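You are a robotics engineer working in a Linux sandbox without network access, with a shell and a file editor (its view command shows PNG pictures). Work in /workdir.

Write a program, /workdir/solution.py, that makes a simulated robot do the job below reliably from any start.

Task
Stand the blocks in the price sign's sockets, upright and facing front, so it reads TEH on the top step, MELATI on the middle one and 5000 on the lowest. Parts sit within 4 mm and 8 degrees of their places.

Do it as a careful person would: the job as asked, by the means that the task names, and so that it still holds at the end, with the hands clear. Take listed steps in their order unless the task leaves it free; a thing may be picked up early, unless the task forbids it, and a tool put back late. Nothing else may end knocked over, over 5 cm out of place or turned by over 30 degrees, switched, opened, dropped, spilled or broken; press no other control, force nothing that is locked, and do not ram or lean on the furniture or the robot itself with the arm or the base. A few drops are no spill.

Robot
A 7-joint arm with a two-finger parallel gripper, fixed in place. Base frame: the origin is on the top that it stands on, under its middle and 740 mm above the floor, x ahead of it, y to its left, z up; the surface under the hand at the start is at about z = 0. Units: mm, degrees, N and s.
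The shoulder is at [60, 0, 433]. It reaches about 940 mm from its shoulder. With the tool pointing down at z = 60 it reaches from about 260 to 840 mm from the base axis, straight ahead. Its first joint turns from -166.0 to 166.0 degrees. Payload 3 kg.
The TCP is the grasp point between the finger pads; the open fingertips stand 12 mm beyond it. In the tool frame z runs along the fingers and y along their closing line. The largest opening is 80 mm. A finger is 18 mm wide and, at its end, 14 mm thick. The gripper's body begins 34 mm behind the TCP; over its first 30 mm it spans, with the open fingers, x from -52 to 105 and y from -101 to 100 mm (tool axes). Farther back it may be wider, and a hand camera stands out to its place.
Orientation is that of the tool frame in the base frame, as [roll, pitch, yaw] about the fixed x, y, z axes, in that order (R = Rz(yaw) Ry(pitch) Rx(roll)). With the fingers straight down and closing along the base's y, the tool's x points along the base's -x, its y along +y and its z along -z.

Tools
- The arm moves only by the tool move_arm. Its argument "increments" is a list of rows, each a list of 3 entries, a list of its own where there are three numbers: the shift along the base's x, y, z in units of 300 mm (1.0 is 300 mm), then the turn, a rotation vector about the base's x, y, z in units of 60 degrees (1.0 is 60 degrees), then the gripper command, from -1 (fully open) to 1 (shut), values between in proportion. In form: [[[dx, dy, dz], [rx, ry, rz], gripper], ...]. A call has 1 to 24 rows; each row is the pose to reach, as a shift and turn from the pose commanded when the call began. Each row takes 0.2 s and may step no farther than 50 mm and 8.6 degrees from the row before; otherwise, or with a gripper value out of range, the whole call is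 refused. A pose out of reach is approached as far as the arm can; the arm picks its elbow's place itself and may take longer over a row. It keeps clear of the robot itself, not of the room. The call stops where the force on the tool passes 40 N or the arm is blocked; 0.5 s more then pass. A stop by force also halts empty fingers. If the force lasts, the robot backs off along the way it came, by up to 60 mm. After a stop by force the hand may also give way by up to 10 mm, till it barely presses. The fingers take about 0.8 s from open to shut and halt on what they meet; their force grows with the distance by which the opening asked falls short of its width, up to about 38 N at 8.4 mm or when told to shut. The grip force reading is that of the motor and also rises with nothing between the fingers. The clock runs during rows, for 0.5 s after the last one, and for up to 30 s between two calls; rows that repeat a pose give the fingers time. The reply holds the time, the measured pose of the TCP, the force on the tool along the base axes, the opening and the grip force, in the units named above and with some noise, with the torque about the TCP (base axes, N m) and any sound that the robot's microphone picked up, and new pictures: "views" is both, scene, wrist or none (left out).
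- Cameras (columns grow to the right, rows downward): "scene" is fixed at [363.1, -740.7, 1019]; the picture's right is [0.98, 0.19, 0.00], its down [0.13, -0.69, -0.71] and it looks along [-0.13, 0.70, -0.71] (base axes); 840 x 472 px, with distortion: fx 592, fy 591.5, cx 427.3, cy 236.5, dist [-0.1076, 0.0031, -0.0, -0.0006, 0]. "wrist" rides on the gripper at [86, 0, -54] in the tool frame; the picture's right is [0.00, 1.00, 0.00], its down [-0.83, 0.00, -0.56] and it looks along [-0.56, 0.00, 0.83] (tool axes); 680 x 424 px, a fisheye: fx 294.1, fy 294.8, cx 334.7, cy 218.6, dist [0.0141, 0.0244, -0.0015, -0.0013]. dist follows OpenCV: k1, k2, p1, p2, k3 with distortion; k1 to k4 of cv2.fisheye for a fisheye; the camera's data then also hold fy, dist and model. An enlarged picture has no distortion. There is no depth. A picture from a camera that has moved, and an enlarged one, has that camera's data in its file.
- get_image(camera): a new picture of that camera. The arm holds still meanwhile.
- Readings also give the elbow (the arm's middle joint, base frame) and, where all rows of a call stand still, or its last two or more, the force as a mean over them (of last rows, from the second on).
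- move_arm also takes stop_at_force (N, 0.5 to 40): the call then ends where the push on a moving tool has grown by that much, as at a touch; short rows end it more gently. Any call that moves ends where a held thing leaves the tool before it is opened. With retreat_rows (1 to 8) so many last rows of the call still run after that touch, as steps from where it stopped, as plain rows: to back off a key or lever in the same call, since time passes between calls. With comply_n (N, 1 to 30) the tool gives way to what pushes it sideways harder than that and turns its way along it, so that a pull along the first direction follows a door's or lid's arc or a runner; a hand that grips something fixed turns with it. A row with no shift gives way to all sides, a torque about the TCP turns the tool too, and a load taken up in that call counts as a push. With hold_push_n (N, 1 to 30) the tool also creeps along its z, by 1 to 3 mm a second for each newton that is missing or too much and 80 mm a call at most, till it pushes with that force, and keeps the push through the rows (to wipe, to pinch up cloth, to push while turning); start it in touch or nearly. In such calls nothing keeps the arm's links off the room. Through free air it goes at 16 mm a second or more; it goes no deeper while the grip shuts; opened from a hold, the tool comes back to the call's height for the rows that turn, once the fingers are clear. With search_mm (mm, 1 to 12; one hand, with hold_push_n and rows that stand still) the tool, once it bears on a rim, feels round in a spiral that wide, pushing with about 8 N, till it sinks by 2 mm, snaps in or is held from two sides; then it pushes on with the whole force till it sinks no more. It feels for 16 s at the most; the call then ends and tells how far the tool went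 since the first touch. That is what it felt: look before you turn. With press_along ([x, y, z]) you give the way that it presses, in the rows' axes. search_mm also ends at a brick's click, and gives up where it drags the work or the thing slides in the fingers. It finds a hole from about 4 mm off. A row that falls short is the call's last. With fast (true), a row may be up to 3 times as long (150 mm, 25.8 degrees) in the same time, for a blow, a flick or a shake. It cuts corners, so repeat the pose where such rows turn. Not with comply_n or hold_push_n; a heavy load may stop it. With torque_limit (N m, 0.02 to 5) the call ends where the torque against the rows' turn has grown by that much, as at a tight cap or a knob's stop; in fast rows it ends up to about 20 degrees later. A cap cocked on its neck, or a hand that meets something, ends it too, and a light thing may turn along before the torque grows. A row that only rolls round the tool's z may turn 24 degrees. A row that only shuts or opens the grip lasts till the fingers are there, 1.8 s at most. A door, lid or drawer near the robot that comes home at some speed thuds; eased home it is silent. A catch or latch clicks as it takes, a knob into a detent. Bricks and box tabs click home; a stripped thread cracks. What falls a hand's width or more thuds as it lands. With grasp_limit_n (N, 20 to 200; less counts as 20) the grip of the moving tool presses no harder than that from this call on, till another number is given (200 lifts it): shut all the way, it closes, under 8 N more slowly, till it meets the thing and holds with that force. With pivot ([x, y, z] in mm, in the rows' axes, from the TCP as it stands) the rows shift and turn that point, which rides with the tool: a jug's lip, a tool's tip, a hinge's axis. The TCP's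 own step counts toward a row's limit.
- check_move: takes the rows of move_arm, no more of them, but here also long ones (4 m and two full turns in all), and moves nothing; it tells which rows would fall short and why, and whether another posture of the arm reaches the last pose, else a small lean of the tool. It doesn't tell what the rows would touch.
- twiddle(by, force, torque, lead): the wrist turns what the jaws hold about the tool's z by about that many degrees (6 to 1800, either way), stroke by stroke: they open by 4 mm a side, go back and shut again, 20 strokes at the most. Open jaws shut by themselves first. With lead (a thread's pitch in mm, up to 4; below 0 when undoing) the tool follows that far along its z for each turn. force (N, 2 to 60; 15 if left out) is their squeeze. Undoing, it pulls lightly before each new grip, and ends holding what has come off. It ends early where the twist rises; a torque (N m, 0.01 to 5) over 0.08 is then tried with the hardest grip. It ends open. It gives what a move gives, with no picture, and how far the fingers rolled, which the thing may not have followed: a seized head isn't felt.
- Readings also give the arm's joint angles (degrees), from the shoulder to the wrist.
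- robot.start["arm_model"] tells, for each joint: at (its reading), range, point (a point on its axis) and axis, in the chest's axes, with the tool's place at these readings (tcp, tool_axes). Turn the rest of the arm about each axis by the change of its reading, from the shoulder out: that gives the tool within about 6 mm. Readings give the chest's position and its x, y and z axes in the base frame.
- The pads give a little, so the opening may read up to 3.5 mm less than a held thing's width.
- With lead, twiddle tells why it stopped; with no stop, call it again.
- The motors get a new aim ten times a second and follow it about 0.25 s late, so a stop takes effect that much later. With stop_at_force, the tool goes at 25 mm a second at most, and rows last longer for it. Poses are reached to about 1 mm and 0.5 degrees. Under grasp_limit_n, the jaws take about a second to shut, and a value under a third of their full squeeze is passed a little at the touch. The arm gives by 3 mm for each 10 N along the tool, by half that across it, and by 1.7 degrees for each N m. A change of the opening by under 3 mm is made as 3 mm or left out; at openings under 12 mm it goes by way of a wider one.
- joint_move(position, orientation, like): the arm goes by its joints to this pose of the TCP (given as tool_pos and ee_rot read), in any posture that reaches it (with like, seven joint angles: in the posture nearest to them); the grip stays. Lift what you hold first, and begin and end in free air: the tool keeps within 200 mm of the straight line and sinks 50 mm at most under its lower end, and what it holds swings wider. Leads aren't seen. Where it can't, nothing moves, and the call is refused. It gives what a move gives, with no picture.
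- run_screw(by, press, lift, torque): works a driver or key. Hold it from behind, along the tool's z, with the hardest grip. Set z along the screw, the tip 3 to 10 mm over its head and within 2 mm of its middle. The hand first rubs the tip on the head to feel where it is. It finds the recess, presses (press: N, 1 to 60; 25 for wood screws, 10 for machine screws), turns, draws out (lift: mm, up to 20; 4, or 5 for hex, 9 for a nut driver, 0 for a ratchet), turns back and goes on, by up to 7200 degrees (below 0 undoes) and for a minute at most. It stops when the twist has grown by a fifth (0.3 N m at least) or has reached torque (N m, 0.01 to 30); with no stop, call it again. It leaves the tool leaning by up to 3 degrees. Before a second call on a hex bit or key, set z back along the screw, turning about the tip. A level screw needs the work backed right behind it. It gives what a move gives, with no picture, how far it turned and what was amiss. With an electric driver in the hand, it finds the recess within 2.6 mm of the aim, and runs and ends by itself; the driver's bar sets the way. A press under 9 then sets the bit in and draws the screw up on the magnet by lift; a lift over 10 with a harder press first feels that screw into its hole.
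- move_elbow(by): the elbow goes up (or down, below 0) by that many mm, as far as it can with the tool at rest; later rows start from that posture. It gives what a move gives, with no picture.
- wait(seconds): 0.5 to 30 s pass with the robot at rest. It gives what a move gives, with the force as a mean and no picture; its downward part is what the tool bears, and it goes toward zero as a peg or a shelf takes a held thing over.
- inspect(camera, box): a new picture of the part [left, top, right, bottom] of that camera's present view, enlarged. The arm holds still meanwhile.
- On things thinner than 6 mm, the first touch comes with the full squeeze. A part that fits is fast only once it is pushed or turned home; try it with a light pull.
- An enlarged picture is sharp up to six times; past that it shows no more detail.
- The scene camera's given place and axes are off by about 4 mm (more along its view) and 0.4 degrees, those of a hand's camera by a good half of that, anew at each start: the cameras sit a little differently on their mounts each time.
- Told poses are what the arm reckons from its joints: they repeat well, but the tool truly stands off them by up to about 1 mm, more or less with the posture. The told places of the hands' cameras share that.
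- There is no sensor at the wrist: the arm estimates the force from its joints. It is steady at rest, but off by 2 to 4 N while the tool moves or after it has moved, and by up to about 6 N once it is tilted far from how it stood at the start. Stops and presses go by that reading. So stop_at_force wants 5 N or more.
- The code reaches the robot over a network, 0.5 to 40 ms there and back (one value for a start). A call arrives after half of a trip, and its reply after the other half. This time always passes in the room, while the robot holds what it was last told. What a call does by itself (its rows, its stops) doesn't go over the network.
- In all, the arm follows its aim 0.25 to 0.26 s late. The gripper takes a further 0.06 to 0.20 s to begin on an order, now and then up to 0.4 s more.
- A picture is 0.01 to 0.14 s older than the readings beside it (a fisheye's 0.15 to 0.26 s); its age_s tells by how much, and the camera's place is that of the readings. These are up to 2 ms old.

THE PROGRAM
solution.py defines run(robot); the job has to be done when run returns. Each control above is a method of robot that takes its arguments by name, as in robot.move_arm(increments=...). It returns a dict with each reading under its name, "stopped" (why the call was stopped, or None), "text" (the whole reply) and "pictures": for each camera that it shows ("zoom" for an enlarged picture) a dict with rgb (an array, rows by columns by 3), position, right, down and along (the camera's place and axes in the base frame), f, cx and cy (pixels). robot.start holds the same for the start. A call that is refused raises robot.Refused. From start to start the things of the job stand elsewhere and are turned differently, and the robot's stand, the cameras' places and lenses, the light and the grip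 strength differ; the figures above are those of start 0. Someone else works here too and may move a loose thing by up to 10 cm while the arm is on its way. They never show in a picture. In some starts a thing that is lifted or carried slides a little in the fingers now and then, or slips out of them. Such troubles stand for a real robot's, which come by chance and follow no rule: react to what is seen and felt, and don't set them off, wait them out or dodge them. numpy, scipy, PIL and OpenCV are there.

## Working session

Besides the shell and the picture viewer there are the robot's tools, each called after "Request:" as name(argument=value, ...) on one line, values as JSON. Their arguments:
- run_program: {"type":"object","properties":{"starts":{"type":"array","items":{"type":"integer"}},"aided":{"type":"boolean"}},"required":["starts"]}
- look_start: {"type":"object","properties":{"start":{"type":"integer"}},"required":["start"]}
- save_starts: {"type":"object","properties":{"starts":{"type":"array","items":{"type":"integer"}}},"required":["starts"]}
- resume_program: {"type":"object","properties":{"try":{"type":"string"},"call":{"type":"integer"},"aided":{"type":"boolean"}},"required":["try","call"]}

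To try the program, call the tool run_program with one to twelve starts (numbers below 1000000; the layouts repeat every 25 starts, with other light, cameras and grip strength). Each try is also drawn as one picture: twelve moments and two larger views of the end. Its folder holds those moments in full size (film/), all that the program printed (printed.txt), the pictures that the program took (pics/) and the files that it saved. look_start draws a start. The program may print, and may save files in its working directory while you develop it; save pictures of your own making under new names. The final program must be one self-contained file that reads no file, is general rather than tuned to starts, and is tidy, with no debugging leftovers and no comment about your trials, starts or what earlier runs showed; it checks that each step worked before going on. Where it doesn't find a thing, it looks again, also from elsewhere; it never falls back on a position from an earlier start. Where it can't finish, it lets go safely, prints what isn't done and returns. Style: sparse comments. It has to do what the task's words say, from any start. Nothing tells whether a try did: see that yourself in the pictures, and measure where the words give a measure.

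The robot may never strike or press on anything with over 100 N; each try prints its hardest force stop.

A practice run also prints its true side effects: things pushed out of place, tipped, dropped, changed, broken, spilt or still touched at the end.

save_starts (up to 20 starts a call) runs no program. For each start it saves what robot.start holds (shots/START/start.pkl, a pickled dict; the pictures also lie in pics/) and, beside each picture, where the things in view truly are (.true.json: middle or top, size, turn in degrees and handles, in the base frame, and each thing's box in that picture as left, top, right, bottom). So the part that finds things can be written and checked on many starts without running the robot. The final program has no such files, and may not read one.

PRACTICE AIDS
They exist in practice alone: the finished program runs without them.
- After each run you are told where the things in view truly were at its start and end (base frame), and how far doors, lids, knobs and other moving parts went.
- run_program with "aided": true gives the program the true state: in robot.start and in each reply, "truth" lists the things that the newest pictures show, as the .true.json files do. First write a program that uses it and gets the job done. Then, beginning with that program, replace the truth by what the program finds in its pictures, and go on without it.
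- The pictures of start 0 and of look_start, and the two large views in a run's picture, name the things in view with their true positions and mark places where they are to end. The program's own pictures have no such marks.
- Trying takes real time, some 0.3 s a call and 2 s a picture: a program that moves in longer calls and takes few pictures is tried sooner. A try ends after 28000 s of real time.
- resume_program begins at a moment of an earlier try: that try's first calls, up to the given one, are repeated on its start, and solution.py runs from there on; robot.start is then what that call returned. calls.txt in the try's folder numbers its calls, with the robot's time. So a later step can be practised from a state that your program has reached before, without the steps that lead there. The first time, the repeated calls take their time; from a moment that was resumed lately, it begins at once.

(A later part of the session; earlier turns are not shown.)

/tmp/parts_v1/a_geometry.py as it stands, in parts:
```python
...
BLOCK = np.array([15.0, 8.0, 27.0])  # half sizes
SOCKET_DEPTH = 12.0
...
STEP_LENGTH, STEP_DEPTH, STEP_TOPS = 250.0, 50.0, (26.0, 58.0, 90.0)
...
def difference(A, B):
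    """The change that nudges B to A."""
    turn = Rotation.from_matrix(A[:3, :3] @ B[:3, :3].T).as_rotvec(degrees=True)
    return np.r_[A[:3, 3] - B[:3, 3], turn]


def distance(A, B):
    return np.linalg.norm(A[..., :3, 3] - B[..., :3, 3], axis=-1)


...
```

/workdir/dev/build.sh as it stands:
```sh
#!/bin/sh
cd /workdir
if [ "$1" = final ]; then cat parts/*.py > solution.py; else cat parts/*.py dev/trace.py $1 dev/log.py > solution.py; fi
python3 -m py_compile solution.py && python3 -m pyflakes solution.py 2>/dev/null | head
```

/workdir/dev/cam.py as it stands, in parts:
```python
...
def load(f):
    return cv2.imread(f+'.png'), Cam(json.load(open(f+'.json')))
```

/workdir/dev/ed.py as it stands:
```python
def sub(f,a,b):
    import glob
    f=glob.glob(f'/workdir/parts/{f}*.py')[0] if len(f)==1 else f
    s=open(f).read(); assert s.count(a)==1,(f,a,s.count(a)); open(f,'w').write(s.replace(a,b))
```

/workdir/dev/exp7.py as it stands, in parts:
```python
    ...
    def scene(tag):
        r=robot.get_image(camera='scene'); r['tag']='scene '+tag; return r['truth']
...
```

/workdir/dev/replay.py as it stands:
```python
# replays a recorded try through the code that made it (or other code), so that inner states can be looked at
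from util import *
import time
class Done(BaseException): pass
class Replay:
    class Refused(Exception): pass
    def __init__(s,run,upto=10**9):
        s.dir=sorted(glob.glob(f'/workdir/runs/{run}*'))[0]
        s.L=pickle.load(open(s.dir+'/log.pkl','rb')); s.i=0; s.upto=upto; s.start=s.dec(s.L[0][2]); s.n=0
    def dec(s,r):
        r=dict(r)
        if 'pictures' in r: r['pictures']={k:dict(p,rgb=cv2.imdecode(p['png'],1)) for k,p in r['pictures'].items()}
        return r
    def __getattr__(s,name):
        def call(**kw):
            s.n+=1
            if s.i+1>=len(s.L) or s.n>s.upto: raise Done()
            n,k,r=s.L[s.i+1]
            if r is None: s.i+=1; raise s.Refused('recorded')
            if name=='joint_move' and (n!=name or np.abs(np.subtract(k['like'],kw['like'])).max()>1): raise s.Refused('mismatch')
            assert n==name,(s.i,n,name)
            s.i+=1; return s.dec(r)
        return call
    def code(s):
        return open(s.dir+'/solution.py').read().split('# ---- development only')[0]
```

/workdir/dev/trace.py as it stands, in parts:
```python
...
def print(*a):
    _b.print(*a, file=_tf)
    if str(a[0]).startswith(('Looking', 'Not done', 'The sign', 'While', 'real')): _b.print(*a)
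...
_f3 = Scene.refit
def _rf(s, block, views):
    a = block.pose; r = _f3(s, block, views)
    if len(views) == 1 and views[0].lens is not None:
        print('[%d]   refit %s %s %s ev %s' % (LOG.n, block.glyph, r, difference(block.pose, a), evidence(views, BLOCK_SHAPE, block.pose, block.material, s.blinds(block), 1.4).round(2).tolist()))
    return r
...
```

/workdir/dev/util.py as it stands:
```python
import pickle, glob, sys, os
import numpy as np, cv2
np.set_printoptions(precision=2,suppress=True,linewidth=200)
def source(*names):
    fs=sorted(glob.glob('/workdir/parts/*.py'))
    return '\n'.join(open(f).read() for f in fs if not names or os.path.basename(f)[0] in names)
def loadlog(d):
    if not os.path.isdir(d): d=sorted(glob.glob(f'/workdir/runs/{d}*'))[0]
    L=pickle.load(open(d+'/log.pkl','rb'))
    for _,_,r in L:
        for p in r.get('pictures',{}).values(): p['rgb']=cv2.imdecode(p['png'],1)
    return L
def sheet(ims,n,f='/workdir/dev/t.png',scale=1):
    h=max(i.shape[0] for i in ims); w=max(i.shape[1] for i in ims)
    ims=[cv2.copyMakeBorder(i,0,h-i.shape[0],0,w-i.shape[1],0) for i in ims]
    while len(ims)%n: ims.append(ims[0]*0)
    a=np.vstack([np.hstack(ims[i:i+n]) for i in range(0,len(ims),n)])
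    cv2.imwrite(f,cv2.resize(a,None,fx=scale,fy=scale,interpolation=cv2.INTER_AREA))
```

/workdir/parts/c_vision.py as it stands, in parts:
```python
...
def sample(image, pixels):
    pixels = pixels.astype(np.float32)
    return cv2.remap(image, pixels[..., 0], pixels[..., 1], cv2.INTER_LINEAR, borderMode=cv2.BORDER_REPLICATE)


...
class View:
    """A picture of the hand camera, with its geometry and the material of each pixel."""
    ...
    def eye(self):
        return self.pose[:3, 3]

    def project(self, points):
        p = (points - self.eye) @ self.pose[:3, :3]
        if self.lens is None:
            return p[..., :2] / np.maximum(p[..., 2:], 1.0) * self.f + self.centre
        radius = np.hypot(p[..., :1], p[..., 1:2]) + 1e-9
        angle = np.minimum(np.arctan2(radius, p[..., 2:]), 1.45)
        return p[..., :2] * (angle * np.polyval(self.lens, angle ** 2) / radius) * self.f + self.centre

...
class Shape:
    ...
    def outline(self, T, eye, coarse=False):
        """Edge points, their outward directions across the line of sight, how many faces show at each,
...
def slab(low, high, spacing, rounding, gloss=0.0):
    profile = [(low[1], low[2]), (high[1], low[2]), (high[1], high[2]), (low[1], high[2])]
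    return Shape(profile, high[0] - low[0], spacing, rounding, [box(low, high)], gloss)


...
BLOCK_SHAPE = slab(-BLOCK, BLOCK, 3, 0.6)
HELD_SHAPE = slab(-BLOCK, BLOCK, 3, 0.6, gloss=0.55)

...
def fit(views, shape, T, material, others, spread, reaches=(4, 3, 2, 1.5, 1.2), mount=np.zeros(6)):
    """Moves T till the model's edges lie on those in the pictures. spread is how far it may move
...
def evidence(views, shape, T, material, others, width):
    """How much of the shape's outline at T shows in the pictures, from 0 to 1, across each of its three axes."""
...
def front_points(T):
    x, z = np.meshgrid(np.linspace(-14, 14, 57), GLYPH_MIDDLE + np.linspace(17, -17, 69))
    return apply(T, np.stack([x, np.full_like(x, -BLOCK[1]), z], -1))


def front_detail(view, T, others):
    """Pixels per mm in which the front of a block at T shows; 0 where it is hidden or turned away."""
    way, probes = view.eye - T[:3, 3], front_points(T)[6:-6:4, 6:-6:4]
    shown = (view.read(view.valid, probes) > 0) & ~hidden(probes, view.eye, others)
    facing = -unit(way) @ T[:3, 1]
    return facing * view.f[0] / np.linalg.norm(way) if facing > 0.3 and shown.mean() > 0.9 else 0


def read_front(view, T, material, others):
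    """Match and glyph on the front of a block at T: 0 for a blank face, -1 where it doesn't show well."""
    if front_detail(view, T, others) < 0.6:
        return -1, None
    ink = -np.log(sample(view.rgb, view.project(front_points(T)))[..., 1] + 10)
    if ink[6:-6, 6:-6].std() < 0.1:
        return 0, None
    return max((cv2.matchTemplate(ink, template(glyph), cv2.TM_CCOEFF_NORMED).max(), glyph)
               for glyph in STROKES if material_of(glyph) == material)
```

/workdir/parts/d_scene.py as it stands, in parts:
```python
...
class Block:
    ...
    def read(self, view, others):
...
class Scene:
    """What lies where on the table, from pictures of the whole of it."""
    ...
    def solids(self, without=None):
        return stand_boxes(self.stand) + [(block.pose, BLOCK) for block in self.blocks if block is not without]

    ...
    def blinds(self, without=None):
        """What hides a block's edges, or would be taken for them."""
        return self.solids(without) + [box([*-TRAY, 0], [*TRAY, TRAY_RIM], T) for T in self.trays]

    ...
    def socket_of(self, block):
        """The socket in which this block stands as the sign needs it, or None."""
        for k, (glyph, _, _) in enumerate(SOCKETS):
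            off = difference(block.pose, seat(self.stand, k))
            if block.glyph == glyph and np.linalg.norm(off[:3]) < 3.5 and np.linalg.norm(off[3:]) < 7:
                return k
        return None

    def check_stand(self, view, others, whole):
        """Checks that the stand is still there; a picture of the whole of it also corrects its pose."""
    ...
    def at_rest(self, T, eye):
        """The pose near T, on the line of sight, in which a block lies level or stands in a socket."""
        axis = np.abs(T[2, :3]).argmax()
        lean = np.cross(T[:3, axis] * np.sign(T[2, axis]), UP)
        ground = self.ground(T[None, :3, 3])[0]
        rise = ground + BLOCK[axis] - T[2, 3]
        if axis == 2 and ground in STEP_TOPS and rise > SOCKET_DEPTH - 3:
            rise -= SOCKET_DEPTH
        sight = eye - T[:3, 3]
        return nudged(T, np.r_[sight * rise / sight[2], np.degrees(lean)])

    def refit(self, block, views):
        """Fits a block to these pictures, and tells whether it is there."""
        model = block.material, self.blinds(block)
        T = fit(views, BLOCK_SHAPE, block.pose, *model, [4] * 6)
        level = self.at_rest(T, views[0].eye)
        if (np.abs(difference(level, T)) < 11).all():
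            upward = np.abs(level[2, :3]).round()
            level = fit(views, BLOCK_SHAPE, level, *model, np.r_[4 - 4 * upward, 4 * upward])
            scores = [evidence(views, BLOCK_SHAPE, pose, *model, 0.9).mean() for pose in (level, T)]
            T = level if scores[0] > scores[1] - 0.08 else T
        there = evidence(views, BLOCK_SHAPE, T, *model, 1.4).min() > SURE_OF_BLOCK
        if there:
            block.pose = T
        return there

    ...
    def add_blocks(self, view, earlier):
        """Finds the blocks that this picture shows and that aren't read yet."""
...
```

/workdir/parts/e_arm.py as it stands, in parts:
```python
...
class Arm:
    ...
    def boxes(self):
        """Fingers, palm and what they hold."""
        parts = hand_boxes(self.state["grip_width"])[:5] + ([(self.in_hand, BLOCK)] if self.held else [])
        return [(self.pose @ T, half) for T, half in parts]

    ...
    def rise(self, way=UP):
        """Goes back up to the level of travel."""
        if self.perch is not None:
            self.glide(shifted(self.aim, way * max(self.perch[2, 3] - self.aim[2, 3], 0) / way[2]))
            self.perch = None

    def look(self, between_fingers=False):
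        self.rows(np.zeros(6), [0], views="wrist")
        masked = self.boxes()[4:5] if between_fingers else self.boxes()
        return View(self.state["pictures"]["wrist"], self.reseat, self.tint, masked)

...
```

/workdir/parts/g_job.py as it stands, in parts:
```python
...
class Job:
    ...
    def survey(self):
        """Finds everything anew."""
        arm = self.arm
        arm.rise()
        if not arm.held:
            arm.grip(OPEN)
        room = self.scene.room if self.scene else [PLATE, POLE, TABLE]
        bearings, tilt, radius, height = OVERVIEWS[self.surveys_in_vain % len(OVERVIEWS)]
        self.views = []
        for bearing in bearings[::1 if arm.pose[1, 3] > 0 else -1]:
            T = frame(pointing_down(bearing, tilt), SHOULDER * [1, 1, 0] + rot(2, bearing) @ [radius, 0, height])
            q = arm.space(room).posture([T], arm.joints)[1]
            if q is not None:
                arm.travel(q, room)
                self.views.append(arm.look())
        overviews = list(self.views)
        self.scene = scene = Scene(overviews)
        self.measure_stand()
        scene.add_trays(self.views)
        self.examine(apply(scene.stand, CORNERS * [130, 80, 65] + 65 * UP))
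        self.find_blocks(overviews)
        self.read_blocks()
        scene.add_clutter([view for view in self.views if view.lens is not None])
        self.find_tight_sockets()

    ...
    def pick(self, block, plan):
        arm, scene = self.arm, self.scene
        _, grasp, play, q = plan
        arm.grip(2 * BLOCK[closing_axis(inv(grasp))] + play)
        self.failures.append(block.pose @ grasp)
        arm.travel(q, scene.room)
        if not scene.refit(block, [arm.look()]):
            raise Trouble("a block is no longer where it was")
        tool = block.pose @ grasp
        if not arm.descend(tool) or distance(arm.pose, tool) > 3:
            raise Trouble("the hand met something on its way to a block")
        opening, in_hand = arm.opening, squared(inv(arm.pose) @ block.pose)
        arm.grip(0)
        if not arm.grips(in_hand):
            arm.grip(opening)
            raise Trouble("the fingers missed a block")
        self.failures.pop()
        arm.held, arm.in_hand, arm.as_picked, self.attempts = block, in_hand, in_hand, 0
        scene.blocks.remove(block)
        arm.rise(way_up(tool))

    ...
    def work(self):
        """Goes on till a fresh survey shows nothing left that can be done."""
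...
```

```bash
cd /workdir/dev; cat vt.py | head -60; ls -t | head -50; ls ../runs
```

```text
import sys,time; sys.path.insert(0,'/workdir/dev')
from util import *
from truth import TRUTH
exec(source('a','b','c','d'))
RUNS=['007','015_start33','016_start27','016_start46','016_start34','016_start42','016_start31']
LAY={'007':0,'015_start33':8,'016_start27':2,'016_start46':21,'016_start34':9,'016_start42':17,'016_start31':6}
def toolpose(s): return frame(Rotation.from_euler('xyz',s['ee_rot'],degrees=True).as_matrix(),s['tool_pos'])
def mk(r,tint,fix=np.eye(4)):
    p=list(r['pictures'].values())[0]; T=toolpose(r['state'])
    v=View(p,fix,tint,[(T@B,h) for B,h in hand_boxes(r['state']['grip_width'])[:5]]); v.tool=T; v.r=r
    return v
def tagged(L,t): return [r for n,kw,r in L if r.get('tag')==t]
def P(t,z=0): return frame(rot(2,t['yaw']),[*t['centre'][:2],z])
COL={'table':(90,140,170),'white':(255,255,255),'yellow':(0,255,255),'stand':(20,60,140),'teal':(130,130,0),'blue':(255,60,0),'cloth':(0,200,0)}
def classes(v):
    o=np.zeros(v.rgb.shape,np.uint8)
    for k,c in COL.items(): o[v.mask(k)>0]=c
    o[v.valid==0]=(v.rgb[...,::-1][v.valid==0]*[1,.5,1]).astype(np.uint8)
    return o
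def draw(v,items,k=2,crop=None,reach=2):
    im=cv2.resize(v.rgb[...,::-1].astype(np.uint8),None,fx=k,fy=k,interpolation=cv2.INTER_CUBIC); allp=[]
    for shape,T,mat,others in items:
        p,a,o,w=edge_offsets(v,shape,T,mat,others,reach)
        for u,u2,ww in zip(v.project(p),v.project(p+a*o[:,None]),w):
            cv2.circle(im,tuple(np.rint((u+.5)*k-.5).astype(int).tolist()),1,(0,0,255),-1); allp.append(u)
            if ww>.15*w.max(): cv2.circle(im,tuple(np.rint((u2+.5)*k-.5).astype(int).tolist()),1,(0,255,0),-1)
    if crop and allp:
        c=(np.mean(allp,0)*k).astype(int); x,y=np.clip(c-crop//2,0,np.array(im.shape[1::-1])-crop).clip(0); im=im[y:y+crop,x:x+crop]
    return im
rf1.out
rf1.py
rf_019_start52.pkl
rf_020_start71.pkl
rf_020_start59.pkl
rf_021_start124.pkl
rf_021_start114.pkl
rf_021_start120.pkl
rf_021_start107.pkl
harvest2.py
t.png
r1.py
p6.py
p1.py
p5.py
ed.py
trace.py
s1_1.pkl
s1_0.pkl
s1.py
o1.txt
h5.py
h4.py
hv_019.pkl
o2.txt
hv_020_start57.pkl
hv_020_start71.pkl
hv_020_start73.pkl
hv_020_start59.pkl
harvest.py
k3.py
k2.py
ev.pkl
k1.py
show.py
calls.py
sum.py
h3.py
t2.py
t1.py
log.py
held_aided.pkl
h2.py
held_018.pkl
replay.py
h1.py
build.sh
exp8.py
p4.py
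pl.py
002_start1
004_start0
005_start24
006_start0
007_start0
008_start0
009_start0
010_start0
011_start0
012_start0
013_start0
015_start33
016_start27
016_start31
016_start34
016_start42
016_start46
017_start23
018_start2
019_start52
020_start57
020_start59
020_start71
020_start73
021_start107
021_start114
021_start120
021_start124
```

```bash
cd /workdir/dev; cat > harvest3.py <<'E'
# saves the inputs of each survey's block finding
from replay import *
for run in sys.argv[1:]:
    R=Replay(run); G={'print':lambda *a:None}; exec(R.code(),G); out=[]; cur=None
    vi=G['View'].__init__; ab=G['Scene'].add_blocks; sv=G['Job'].survey
    def init(s,picture,reseat,tint,hand):
        vi(s,picture,reseat,tint,hand); s.src=(dict((k,v) for k,v in picture.items() if k!='rgb'),tint,hand); s.n=R.i
    def add(s,view,earlier):
        if cur is not None:
            for v in [view]+earlier: cur['views'][v.n]=(*v.src,v.pose)
            cur['steps'].append((view.n,[v.n for v in earlier])); cur.update(stand=s.stand,trays=s.trays,table=s.table)
        return ab(s,view,earlier)
    def survey(s):
        global cur
        cur=dict(run=run,n=R.i,views={},steps=[])
        try: sv(s); cur['blocks']=[(b.glyph,b.material,b.pose) for b in s.scene.blocks]; cur['held']=bool(s.arm.held); out.append(cur)
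        finally: cur=None
    G['View'].__init__=init; G['Scene'].add_blocks=add; G['Job'].survey=survey
    try: G['Job'](R).work()
    except (Done,AssertionError) as e: print('ended',repr(e))
    print(run,R.i,len(R.L),len(out),flush=True); pickle.dump(out,open(f'sv_{run}.pkl','wb'))
E
cat > sv1.py <<'E'
# runs the present block finding on the saved surveys
from util import *
import time
exec(source('a','b','c','d'))
exec(os.environ.get('X',''))
def redo(e):
    V={}
    for n,(p,tint,hand,pose) in e['views'].items():
        V[n]=View(dict(p,rgb=cv2.imdecode(p['png'],1)),np.eye(4),tint,hand); V[n].pose=pose
    sc=Scene.__new__(Scene); sc.stand,sc.trays,sc.table,sc.blocks=e['stand'],e['trays'],e['table'],[]
    for n,earlier in e['steps']:
        sc.add_blocks(V[n],[V[k] for k in earlier])
        for b in sc.blocks: b.read(V[n],sc.solids(b))
    return sc,V
if __name__=='__main__':
  for f in sys.argv[1:]:
    for e in pickle.load(open(f,'rb')):
        t0=time.time(); sc,V=redo(e); msg=[]
        for b in sc.blocks:
            if not any(g==b.glyph and distance(T,b.pose)<4 for g,m,T in e['blocks']): msg.append('+%s%s'%(b.glyph,b.pose[:3,3].round()))
        for g,m,T in e['blocks']:
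            if not any(g==b.glyph and distance(T,b.pose)<4 for b in sc.blocks): msg.append('-%s%s'%(g,T[:3,3].round()))
        print(e['run'],e['n'],'old',len(e['blocks'])+e['held'],'new',len(sc.blocks)+e['held'],'unread',sum(not b.glyph for b in sc.blocks),'%.0fs'%(time.time()-t0),*msg,flush=True)
E
(python3 harvest3.py 021_start107 021_start114 020_start59 019_start52 > /tmp/h1.txt 2>&1 &); python3 harvest3.py 021_start120 021_start124 020_start71 020_start73; cat /tmp/h1.txt
```

```text
021_start120 494 495 4
021_start124 284 285 3
020_start71 339 340 3
020_start73 635 636 9
021_start107 564 565 7
021_start114 274 275 2
020_start59 416 417 4
019_start52 357 358 5
```

```bash
cd /workdir/dev; (OMP_NUM_THREADS=1 python3 sv1.py sv_*.pkl > /tmp/a.txt 2>&1 &); X='BLOCK_SHAPE=HELD_SHAPE' OMP_NUM_THREADS=1 python3 sv1.py sv_*.pkl > /tmp/b.txt 2>&1; sleep 10; paste -d'\n' /tmp/a.txt /tmp/b.txt | awk 'NR%2==1{a=$0;next}{ if (NF>9 || split(a,x," ")>9) {print "A " a; print "B " $0} }'; wc -l /tmp/a.txt /tmp/b.txt
```

```text
A 020_start59 114 old 13 new 13 unread 0 19s
B 020_start59 114 old 13 new 13 unread 2 19s +None[753. 318.  37.] +None[664. 370.  38.] -E[663. 371.  31.] -M[752. 321.  31.]
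A 020_start59 176 old 13 new 13 unread 0 25s
B 020_start59 176 old 13 new 13 unread 1 25s +None[663. 369.  39.] -E[662. 371.  31.]
A 020_start59 392 old 14 new 13 unread 0 21s -None[578. 122.  32.]
B 020_start59 392 old 14 new 13 unread 0 20s -None[578. 122.  32.]
A 020_start71 0 old 13 new 13 unread 0 7s
B 020_start71 0 old 13 new 13 unread 1 8s +None[ 781. -352.   39.] -5[ 793. -352.   31.]
A 020_start73 39 old 13 new 13 unread 0 11s
B 020_start73 39 old 13 new 13 unread 0 11s +0[361. 182.  31.] -0[359. 180.  34.]
A 020_start73 213 old 13 new 13 unread 0 11s
B 020_start73 213 old 13 new 13 unread 0 10s +M[359. 242.  31.] -M[357. 237.  34.]
A 020_start73 313 old 13 new 13 unread 0 13s
B 020_start73 313 old 13 new 13 unread 0 12s +M[359. 240.  31.] -M[357. 237.  33.]
A 021_start107 163 old 13 new 13 unread 2 8s +None[221. 434.  41.] -5[221. 434.  42.]
B 021_start107 163 old 13 new 13 unread 2 8s +None[222. 434.  41.] -5[221. 434.  42.]
A 021_start107 241 old 13 new 13 unread 2 7s +None[221. 435.  41.] -5[221. 434.  42.]
B 021_start107 241 old 13 new 13 unread 2 7s +None[221. 435.  41.] -5[221. 434.  42.]
A 021_start107 281 old 13 new 13 unread 4 6s +None[221. 434.  41.] +None[229. 359.  41.] +None[233. 320.  41.] -5[220. 434.  42.] -0[229. 359.  42.] -0[232. 320.  42.]
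B 021_start107 281 old 13 new 13 unread 4 5s +None[221. 434.  41.] +None[229. 359.  41.] +None[233. 320.  41.] -5[220. 434.  42.] -0[229. 359.  42.] -0[232. 320.  42.]
A 021_start107 420 old 13 new 13 unread 2 3s +None[221. 434.  41.] -5[220. 434.  42.]
B 021_start107 420 old 13 new 13 unread 2 3s +None[221. 434.  41.] -5[220. 434.  42.]
A 021_start107 480 old 13 new 13 unread 1 2s +None[221. 434.  41.] -5[221. 434.  42.]
B 021_start107 480 old 13 new 13 unread 1 2s +None[221. 434.  41.] -5[221. 434.  42.]
A 021_start107 550 old 13 new 13 unread 1 1s +None[221. 434.  41.] -5[221. 434.  42.]
B 021_start107 550 old 13 new 13 unread 1 1s +None[221. 434.  41.] -5[221. 434.  42.]
A 021_start120 0 old 13 new 13 unread 1 17s
B 021_start120 0 old 13 new 14 unread 2 16s +None[ 163. -176.  108.]
A 021_start120 280 old 13 new 13 unread 1 12s +None[453.  98.  79.] -M[453.  98.  78.]
B 021_start120 280 old 13 new 13 unread 1 11s +None[452.  96.  85.] -M[453.  98.  78.]
  37 /tmp/a.txt
  37 /tmp/b.txt
  74 total
```

```bash
cd /workdir/dev; git -C /workdir status 2>/dev/null | head -1; grep -n "round(T\[2, 3\]\|readings = " ../parts/d_scene.py; cat > sv2.py <<'E'
from sv1 import *
ims=[]
for f,n in (('sv_021_start107.pkl',550),('sv_021_start107.pkl',281),('sv_021_start120.pkl',280)):
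    e=[e for e in pickle.load(open(f,'rb')) if e['n']==n][0]; sc,V=redo(e)
    for b in sc.blocks:
        if b.glyph: continue
        old=min(e['blocks'],key=lambda x:distance(x[2],b.pose))
        for k,_ in e['steps']:
            if front_detail(V[k],old[2],[])>.3:
                print(n,k,b.pose[:3,3],b.backed,difference(b.pose,old[2]),[read_front(V[k],T,b.material,sc.solids(b)) for T in (b.pose,old[2])],front_detail(V[k],b.pose,sc.solids(b)),front_detail(V[k],b.pose,[]))
                ims.append(cv2.resize(sample(V[k].rgb,V[k].project(front_points(b.pose))).astype(np.uint8)[...,::-1],None,fx=3,fy=3))
sheet(ims,7)
E
python3 sv2.py
```

```text
60:        readings = [(*read_front(view, T, self.material, others), T) for T in self.pose @ FLIPS]
131:            height[over] = round(T[2, 3] + half[2])
550 563 [221.12 434.33  41.  ] False [ 0.46  0.21 -1.13  0.13 -1.4   0.34] [(-1, None), (np.float32(0.88659996), '5')] 0.5940702940552633 0.5940702940552633
281 294 [220.77 434.26  41.  ] False [ 0.3   0.11 -0.99  0.14 -1.    0.26] [(-1, None), (np.float32(0.9004592), '5')] 0.596848398558634 0.596848398558634
281 294 [228.97 359.31  41.  ] False [ 0.32  0.04 -0.76 -0.   -0.97  0.09] [(-1, None), (np.float32(0.91905415), '0')] 0.597698936114234 0.597698936114234
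281 294 [232.79 320.05  41.  ] False [ 0.95 -0.44 -0.94  0.08 -1.56  0.54] [(-1, None), (np.float32(0.8996944), '0')] 0.564439059003192 0.564439059003192
280 292 [453.03  98.18  78.98] False [   0.29   -0.07    0.7     7.8     2.48 -178.15] [(-1, None), (-1, None)] 0 0
280 297 [453.03  98.18  78.98] False [   0.29   -0.07    0.7     7.8     2.48 -178.15] [(-1, None), (np.float32(0.83234847), 'M')] 0 0
```

View /workdir/dev/t.png

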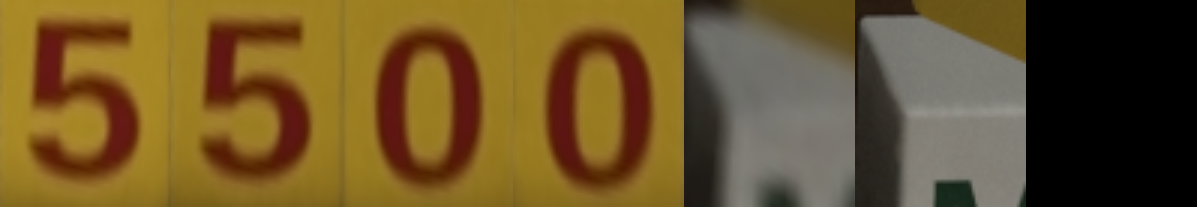

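```bash
cd /workdir/dev; python3 - <<'E'
from ed import sub
sub('c',"if front_detail(view, T, others) < 0.6:","if front_detail(view, T, others) < 0.5:")
sub('d',"if axis == 2 and ground in STEP_TOPS and rise > SOCKET_DEPTH - 3:","if axis == 2 and ground in STEP_TOPS and rise > SOCKET_DEPTH / 3:")
sub('c',"HELD_SHAPE = slab(-BLOCK, BLOCK, 3, 0.6, gloss=0.55)","CLOSE_SHAPE = slab(-BLOCK, BLOCK, 3, 0.6, gloss=0.55)  # a block that is known to be there, seen from close by")
s=open('../parts/e_arm.py').read().replace('HELD_SHAPE','CLOSE_SHAPE'); open('../parts/e_arm.py','w').write(s)
sub('d','''    def refit(self, block, views):
        """Fits a block to these pictures, and tells whether it is there."""
        model = block.material, self.blinds(block)
        T = fit(views, BLOCK_SHAPE, block.pose, *model, [4] * 6)
''','''    def refit(self, block, views, shape=BLOCK_SHAPE):
        """Fits a block to these pictures, and tells whether it is there."""
        model = block.material, self.blinds(block)
        T = fit(views, shape, block.pose, *model, [4] * 6)
''')
sub('d',"level = fit(views, BLOCK_SHAPE, level,","level = fit(views, shape, level,")
sub('d',"scores = [evidence(views, BLOCK_SHAPE, pose,","scores = [evidence(views, shape, pose,")
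sub('d',"there = evidence(views, BLOCK_SHAPE, T,","there = evidence(views, shape, T,")
sub('g',"if not scene.refit(block, [arm.look()]):","if not scene.refit(block, [arm.look()], CLOSE_SHAPE):")
sub('g','''        arm.rise()
        if not self.scene.refit(block, [arm.look()]):
''','''        arm.rise()
        view = arm.look()
        if self.scene.socket_of(block) is not None:  # feeling for the socket may have shifted the stand
            self.scene.check_stand(view, arm.boxes(), whole=True)
        if not self.scene.refit(block, [view], CLOSE_SHAPE):
''')
sub('trace.py',"def _rf(s, block, views):\n    a = block.pose; r = _f3(s, block, views)","def _rf(s, block, views, shape=BLOCK_SHAPE):\n    a = block.pose; r = _f3(s, block, views, shape)")
sub('trace.py',"evidence(views, BLOCK_SHAPE, block.pose","evidence(views, shape, block.pose")
E
cat > sv3.py <<'E'
from sv1 import *
def draw(v,items,k=2):
    im=cv2.resize(v.rgb[...,::-1].astype(np.uint8),None,fx=k,fy=k)
    for T,col in items:
        p,a,f,g=BLOCK_SHAPE.outline(T,v.eye)
        for u in v.project(p[f>0]): cv2.circle(im,tuple(np.rint((u+.5)*k-.5).astype(int).tolist()),1,col,-1)
    return im
if __name__=='__main__':
  e=[e for e in pickle.load(open(sys.argv[1],'rb')) if e['n']==int(sys.argv[2])][0]; sc,V=redo(e)
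  for b in sc.blocks: print(b.glyph,b.pose[:3,3],sc.socket_of(b))
  sheet([draw(V[k],[(b.pose,(0,0,255)) for b in sc.blocks],1) for k,_ in e['steps'][:4]],2)
E
python3 sv3.py sv_021_start120.pkl 280
```

```text
E [426.16  72.16  73.  ] 5
L [398.22  46.79  73.  ] 6
A [368.97  21.46  73.  ] 7
M [454.97  97.63  73.  ] 4
5 [391.57 110.14  41.  ] 0
0 [362.94  84.69  41.  ] 1
0 [335.48  58.7   41.  ] 2
I [312.83 -30.33  73.  ] 9
H [ 304.48 -147.26   31.  ] None
E [ 192.89 -279.38   31.  ] None
T [400.92 339.51  27.  ] None
T [ 204.04 -135.66   31.  ] None
```

View /workdir/dev/t.png

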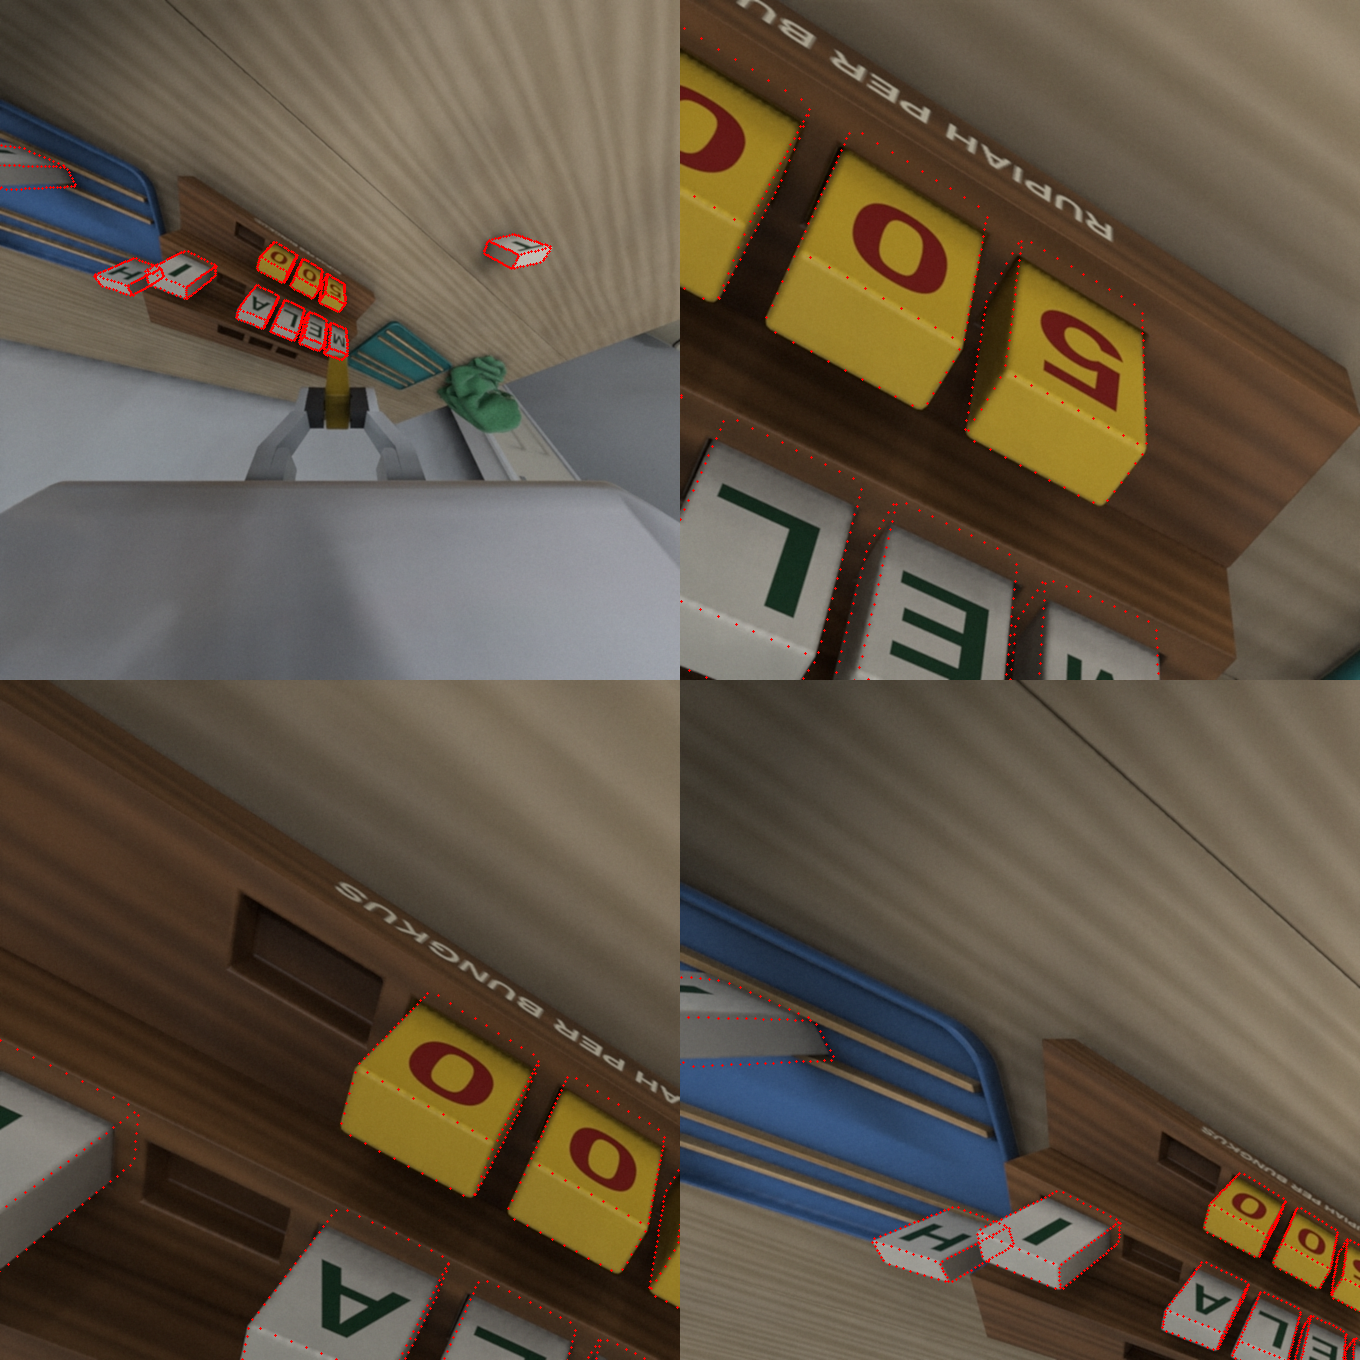

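```bash
cd /workdir/dev; python3 - <<'E'
from ed import sub
sub('d',"""            if block.glyph == glyph and np.linalg.norm(off[:3]) < 3.5 and np.linalg.norm(off[3:]) < 7:
""","""            if block.glyph == glyph and np.hypot(*off[:2]) < 5 and abs(off[2]) < 3 and np.linalg.norm(off[3:]) < 7:
""")
E
cd ..; dev/build.sh; rm -rf /tmp/parts_v2; cp -r parts /tmp/parts_v2
```

```text
(no output)
```

Request:
run_program(starts=[100,101,103,104,105,106])

```text
start 100: the program ran to its end; ended at 493 s after 257 calls; force stops 0; side effects: none; picture: runs/022_start100/film.png
truly, at the start (base frame, mm): stepped sign stand middle [315.0, 190.0, 45.0], turned -90.0 degrees; letter block middle [251.0, -78.0, 31.0], turned -87.0 degrees; letter block middle [244.0, 452.0, 31.0], turned -94.0 degrees; letter block middle [333.0, -16.0, 31.0], turned -87.0 degrees; letter block middle [333.0, 503.0, 31.0], turned -94.0 degrees; letter block middle [341.0, -190.0, 31.0], turned -87.0 degrees; letter block middle [252.0, 568.0, 31.0], turned -94.0 degrees; letter block middle [253.0, -136.0, 31.0], turned -87.0 degrees; letter block middle [324.0, 388.0, 31.0], turned -94.0 degrees; letter block middle [336.0, -74.0, 31.0], turned -87.0 degrees; number block middle [337.0, 561.0, 31.0], turned -94.0 degrees; number block middle [248.0, 510.0, 31.0], turned -94.0 degrees; number block middle [256.0, -194.0, 31.0], turned -87.0 degrees; number block middle [329.0, 446.0, 31.0], turned -94.0 degrees; blue letter tray middle [297.0, -105.0, 7.0], turned -87.0 degrees
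truly, at the end (base frame, mm): stepped sign stand middle [315.0, 190.0, 45.0], turned -90.0 degrees; letter block middle [356.0, 229.0, 105.0], turned -90.0 degrees; letter block middle [306.0, 247.0, 73.0], turned -90.0 degrees; letter block middle [356.0, 152.0, 105.0], turned -90.0 degrees; letter block middle [306.0, 285.0, 73.0], turned -90.0 degrees; letter block middle [356.0, 190.0, 105.0], turned -90.0 degrees; letter block middle [307.0, 209.0, 73.0], turned -90.0 degrees; letter block middle [307.0, 171.0, 73.0], turned -90.0 degrees; letter block middle [307.0, 133.0, 73.0], turned -90.0 degrees; letter block middle [307.0, 95.0, 73.0], turned -90.0 degrees; number block middle [257.0, 247.0, 41.0], turned -90.0 degrees; number block middle [257.0, 172.0, 41.0], turned -90.0 degrees; number block middle [257.0, 133.0, 41.0], turned -90.0 degrees; number block middle [257.0, 209.0, 41.0], turned -90.0 degrees; teal letter tray middle [291.0, 478.0, 7.0], turned -94.0 degrees; blue letter tray middle [297.0, -105.0, 7.0], turned -87.0 degrees
The sign reads TEH MELATI 5000.
real 1279 s, cpu 114 s

start 101: the program ran to its end; ended at 781 s after 396 calls; force stops 0; side effects: none; picture: runs/022_start101/film.png
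truly, at the start (base frame, mm): stepped sign stand middle [324.0, 286.0, 45.0], turned -89.0 degrees; letter block middle [252.0, 45.0, 31.0], turned -88.0 degrees; letter block middle [247.0, 542.0, 31.0], turned -89.0 degrees; letter block middle [335.0, 106.0, 31.0], turned -88.0 degrees; letter block middle [331.0, 602.0, 31.0], turned -89.0 degrees; letter block middle [341.0, -68.0, 31.0], turned -88.0 degrees; letter block middle [245.0, 658.0, 31.0], turned -89.0 degrees; letter block middle [254.0, -13.0, 31.0], turned -88.0 degrees; letter block middle [333.0, 486.0, 31.0], turned -89.0 degrees; letter block middle [337.0, 48.0, 31.0], turned -88.0 degrees; number block middle [330.0, 660.0, 31.0], turned -89.0 degrees; number block middle [246.0, 600.0, 31.0], turned -89.0 degrees; number block middle [256.0, -71.0, 31.0], turned -88.0 degrees; number block middle [332.0, 544.0, 31.0], turned -89.0 degrees; blue letter tray middle [298.0, 17.0, 7.0], turned -88.0 degrees
truly, at the end (base frame, mm): stepped sign stand middle [324.0, 286.0, 45.0], turned -89.0 degrees; letter block middle [366.0, 325.0, 105.0], turned -90.0 degrees; letter block middle [316.0, 343.0, 73.0], turned -89.0 degrees; letter block middle [366.0, 249.0, 105.0], turned -89.0 degrees; letter block middle [315.0, 381.0, 73.0], turned -89.0 degrees; letter block middle [366.0, 287.0, 105.0], turned -89.0 degrees; letter block middle [316.0, 306.0, 73.0], turned -89.0 degrees; letter block middle [316.0, 267.0, 73.0], turned -90.0 degrees; letter block middle [317.0, 229.0, 73.0], turned -90.0 degrees; letter block middle [316.0, 191.0, 73.0], turned -89.0 degrees; number block middle [266.0, 343.0, 41.0], turned -90.0 degrees; number block middle [266.0, 267.0, 41.0], turned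 -89.0 degrees; number block middle [267.0, 229.0, 41.0], turned -89.0 degrees; number block middle [266.0, 305.0, 41.0], turned -90.0 degrees; blue letter tray middle [298.0, 17.0, 7.0], turned -88.0 degrees; teal letter tray middle [292.0, 572.0, 7.0], turned -89.0 degrees
Looking again: the block has slipped out of the fingers.
Looking again: the block has slipped out of the fingers.
Looking again: the block has slipped out of the fingers.
The sign reads TEH MELATI 5000.
real 1597 s, cpu 173 s

start 103: the program did not end by itself; ended at 482 s after 244 calls; force stops 0; side effects: none; picture: runs/022_start103/film.png
truly, at the start (base frame, mm): stepped sign stand middle [279.0, 281.0, 45.0], turned -86.0 degrees; letter block middle [264.0, 31.0, 31.0], turned -86.0 degrees; letter block middle [264.0, 554.0, 31.0], turned -96.0 degrees; letter block middle [345.0, 95.0, 31.0], turned -86.0 degrees; letter block middle [355.0, 602.0, 31.0], turned -96.0 degrees; letter block middle [357.0, -79.0, 31.0], turned -86.0 degrees; letter block middle [277.0, 669.0, 31.0], turned -96.0 degrees; letter block middle [268.0, -27.0, 31.0], turned -86.0 degrees; letter block middle [343.0, 487.0, 31.0], turned -96.0 degrees; letter block middle [349.0, 37.0, 31.0], turned -86.0 degrees; number block middle [362.0, 660.0, 31.0], turned -96.0 degrees; number block middle [271.0, 611.0, 31.0], turned -96.0 degrees; number block middle [272.0, -85.0, 31.0], turned -86.0 degrees; number block middle [349.0, 544.0, 31.0], turned -96.0 degrees; teal letter tray middle [312.0, 577.0, 7.0], turned -96.0 degrees
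truly, at the end (base frame, mm): stepped sign stand middle [279.0, 281.0, 45.0], turned -86.0 degrees; letter block middle [264.0, 31.0, 31.0], turned -86.0 degrees; letter block middle [268.0, 337.0, 73.0], turned -86.0 degrees; letter block middle [345.0, 95.0, 31.0], turned -86.0 degrees; letter block middle [265.0, 376.0, 73.0], turned -86.0 degrees; letter block middle [357.0, -79.0, 31.0], turned -86.0 degrees; letter block middle [269.0, 299.0, 73.0], turned -86.0 degrees; letter block middle [272.0, 261.0, 73.0], turned -86.0 degrees; letter block middle [274.0, 224.0, 73.0], turned -86.0 degrees; letter block middle [277.0, 185.0, 73.0], turned -86.0 degrees; number block middle [218.0, 334.0, 41.0], turned -86.0 degrees; number block middle [222.0, 259.0, 41.0], turned -86.0 degrees; number block middle [225.0, 220.0, 41.0], turned -87.0 degrees; number block middle [220.0, 297.0, 41.0], turned -86.0 degrees; blue letter tray middle [311.0, 5.0, 7.0], turned -86.0 degrees; teal letter tray middle [312.0, 577.0, 7.0], turned -96.0 degrees
Looking again: the block has slipped out of the fingers.

start 104: the program ran to its end; ended at 558 s after 285 calls; force stops 0; side effects: none; picture: runs/022_start104/film.png
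truly, at the start (base frame, mm): stepped sign stand middle [470.0, 63.0, 45.0], turned -136.0 degrees; letter block middle [271.0, -93.0, 31.0], turned -131.0 degrees; letter block middle [628.0, 270.0, 31.0], turned -130.0 degrees; letter block middle [373.0, -104.0, 31.0], turned -131.0 degrees; letter block middle [730.0, 259.0, 31.0], turned -130.0 degrees; letter block middle [260.0, -236.0, 31.0], turned -131.0 degrees; letter block middle [703.0, 358.0, 31.0], turned -130.0 degrees; letter block middle [233.0, -137.0, 31.0], turned -131.0 degrees; letter block middle [655.0, 170.0, 31.0], turned -130.0 degrees; letter block middle [335.0, -148.0, 31.0], turned -131.0 degrees; number block middle [767.0, 303.0, 31.0], turned -130.0 degrees; number block middle [665.0, 314.0, 31.0], turned -130.0 degrees; number block middle [195.0, -181.0, 31.0], turned -131.0 degrees; number block middle [692.0, 215.0, 31.0], turned -130.0 degrees; blue letter tray middle [286.0, -144.0, 7.0], turned -131.0 degrees
truly, at the end (base frame, mm): stepped sign stand middle [470.0, 63.0, 45.0], turned -136.0 degrees; letter block middle [526.0, 59.0, 105.0], turned -135.0 degrees; letter block middle [505.0, 108.0, 73.0], turned -135.0 degrees; letter block middle [472.0, 6.0, 105.0], turned -135.0 degrees; letter block middle [532.0, 135.0, 73.0], turned -135.0 degrees; letter block middle [499.0, 32.0, 105.0], turned -135.0 degrees; letter block middle [478.0, 81.0, 73.0], turned -135.0 degrees; letter block middle [451.0, 55.0, 73.0], turned -136.0 degrees; letter block middle [424.0, 28.0, 73.0], turned -135.0 degrees; letter block middle [397.0, 2.0, 73.0], turned -135.0 degrees; number block middle [470.0, 144.0, 41.0], turned -135.0 degrees; number block middle [415.0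, 90.0, 41.0], turned -135.0 degrees; number block middle [388.0, 64.0, 41.0], turned -135.0 degrees; number block middle [443.0, 117.0, 41.0], turned -135.0 degrees; blue letter tray middle [285.0, -144.0, 7.0], turned -131.0 degrees; teal letter tray middle [681.0, 263.0, 7.0], turned -130.0 degrees
The sign reads TEH MELATI 5000.
real 1360 s, cpu 114 s

start 105: the program ran to its end; ended at 856 s after 391 calls; force stops 0; side effects: none; picture: runs/022_start105/film.png
truly, at the start (base frame, mm): stepped sign stand middle [497.0, 60.0, 45.0], turned -129.0 degrees; letter block middle [272.0, -80.0, 31.0], turned -128.0 degrees; letter block middle [648.0, 311.0, 31.0], turned -147.0 degrees; letter block middle [375.0, -87.0, 31.0], turned -128.0 degrees; letter block middle [743.0, 272.0, 31.0], turned -147.0 degrees; letter block middle [267.0, -223.0, 31.0], turned -128.0 degrees; letter block middle [744.0, 375.0, 31.0], turned -147.0 degrees; letter block middle [236.0, -125.0, 31.0], turned -128.0 degrees; letter block middle [646.0, 208.0, 31.0], turned -147.0 degrees; letter block middle [339.0, -132.0, 31.0], turned -128.0 degrees; number block middle [791.0, 304.0, 31.0], turned -147.0 degrees; number block middle [696.0, 343.0, 31.0], turned -147.0 degrees; number block middle [200.0, -171.0, 31.0], turned -128.0 degrees; number block middle [694.0, 240.0, 31.0], turned -147.0 degrees; blue letter tray middle [289.0, -130.0, 7.0], turned -128.0 degrees
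truly, at the end (base frame, mm): stepped sign stand middle [497.0, 60.0, 45.0], turned -129.0 degrees; letter block middle [554.0, 63.0, 105.0], turned -129.0 degrees; letter block middle [528.0, 109.0, 73.0], turned -129.0 degrees; letter block middle [506.0, 4.0, 105.0], turned -129.0 degrees; letter block middle [551.0, 139.0, 73.0], turned -129.0 degrees; letter block middle [530.0, 34.0, 105.0], turned -129.0 degrees; letter block middle [504.0, 80.0, 73.0], turned -129.0 degrees; letter block middle [479.0, 50.0, 73.0], turned -129.0 degrees; letter block middle [456.0, 21.0, 73.0], turned -129.0 degrees; letter block middle [432.0, -8.0, 73.0], turned -129.0 degrees; number block middle [488.0, 141.0, 41.0], turned -129.0 degrees; number block middle [440.0, 82.0, 41.0], turned -129.0 degrees; number block middle [417.0, 53.0, 41.0], turned -129.0 degrees; number block middle [464.0, 111.0, 41.0], turned -129.0 degrees; blue letter tray middle [289.0, -130.0, 7.0], turned -128.0 degrees; teal letter tray middle [696.0, 290.0, 7.0], turned -146.0 degrees
Looking again: the block has slipped out of the fingers.
Looking again: the block has slipped out of the fingers.
The sign reads TEH MELATI 5000.
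real 1682 s, cpu 186 s

start 106: the program ran to its end; ended at 501 s after 264 calls; force stops 0; side effects: none; picture: runs/022_start106/film.png
truly, at the start (base frame, mm): stepped sign stand middle [309.0, 200.0, 45.0], turned -85.0 degrees; letter block middle [256.0, -79.0, 31.0], turned -86.0 degrees; letter block middle [291.0, 470.0, 31.0], turned -87.0 degrees; letter block middle [337.0, -15.0, 31.0], turned -86.0 degrees; letter block middle [373.0, 533.0, 31.0], turned -87.0 degrees; letter block middle [350.0, -188.0, 31.0], turned -86.0 degrees; letter block middle [285.0, 586.0, 31.0], turned -87.0 degrees; letter block middle [261.0, -136.0, 31.0], turned -86.0 degrees; letter block middle [379.0, 417.0, 31.0], turned -87.0 degrees; letter block middle [341.0, -72.0, 31.0], turned -86.0 degrees; number block middle [370.0, 591.0, 31.0], turned -87.0 degrees; number block middle [288.0, 528.0, 31.0], turned -87.0 degrees; number block middle [265.0, -194.0, 31.0], turned -86.0 degrees; number block middle [376.0, 475.0, 31.0], turned -87.0 degrees
truly, at the end (base frame, mm): stepped sign stand middle [309.0, 200.0, 45.0], turned -85.0 degrees; letter block middle [347.0, 240.0, 105.0], turned -85.0 degrees; letter block middle [296.0, 255.0, 73.0], turned -85.0 degrees; letter block middle [353.0, 165.0, 105.0], turned -85.0 degrees; letter block middle [293.0, 293.0, 73.0], turned -85.0 degrees; letter block middle [350.0, 203.0, 105.0], turned -86.0 degrees; letter block middle [299.0, 218.0, 73.0], turned -86.0 degrees; letter block middle [302.0, 180.0, 73.0], turned -85.0 degrees; letter block middle [305.0, 142.0, 73.0], turned -86.0 degrees; letter block middle [308.0, 104.0, 73.0], turned -85.0 degrees; number block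 middle [246.0, 251.0, 41.0], turned -85.0 degrees; number block middle [249.0, 214.0, 41.0], turned -85.0 degrees; number block middle [256.0, 138.0, 41.0], turned -85.0 degrees; number block middle [252.0, 175.0, 41.0], turned -86.0 degrees; teal letter tray middle [334.0, 502.0, 7.0], turned -87.0 degrees; blue letter tray middle [303.0, -104.0, 7.0], turned -86.0 degrees
The sign reads TEH MELATI 5000.
real 1273 s, cpu 115 s
```

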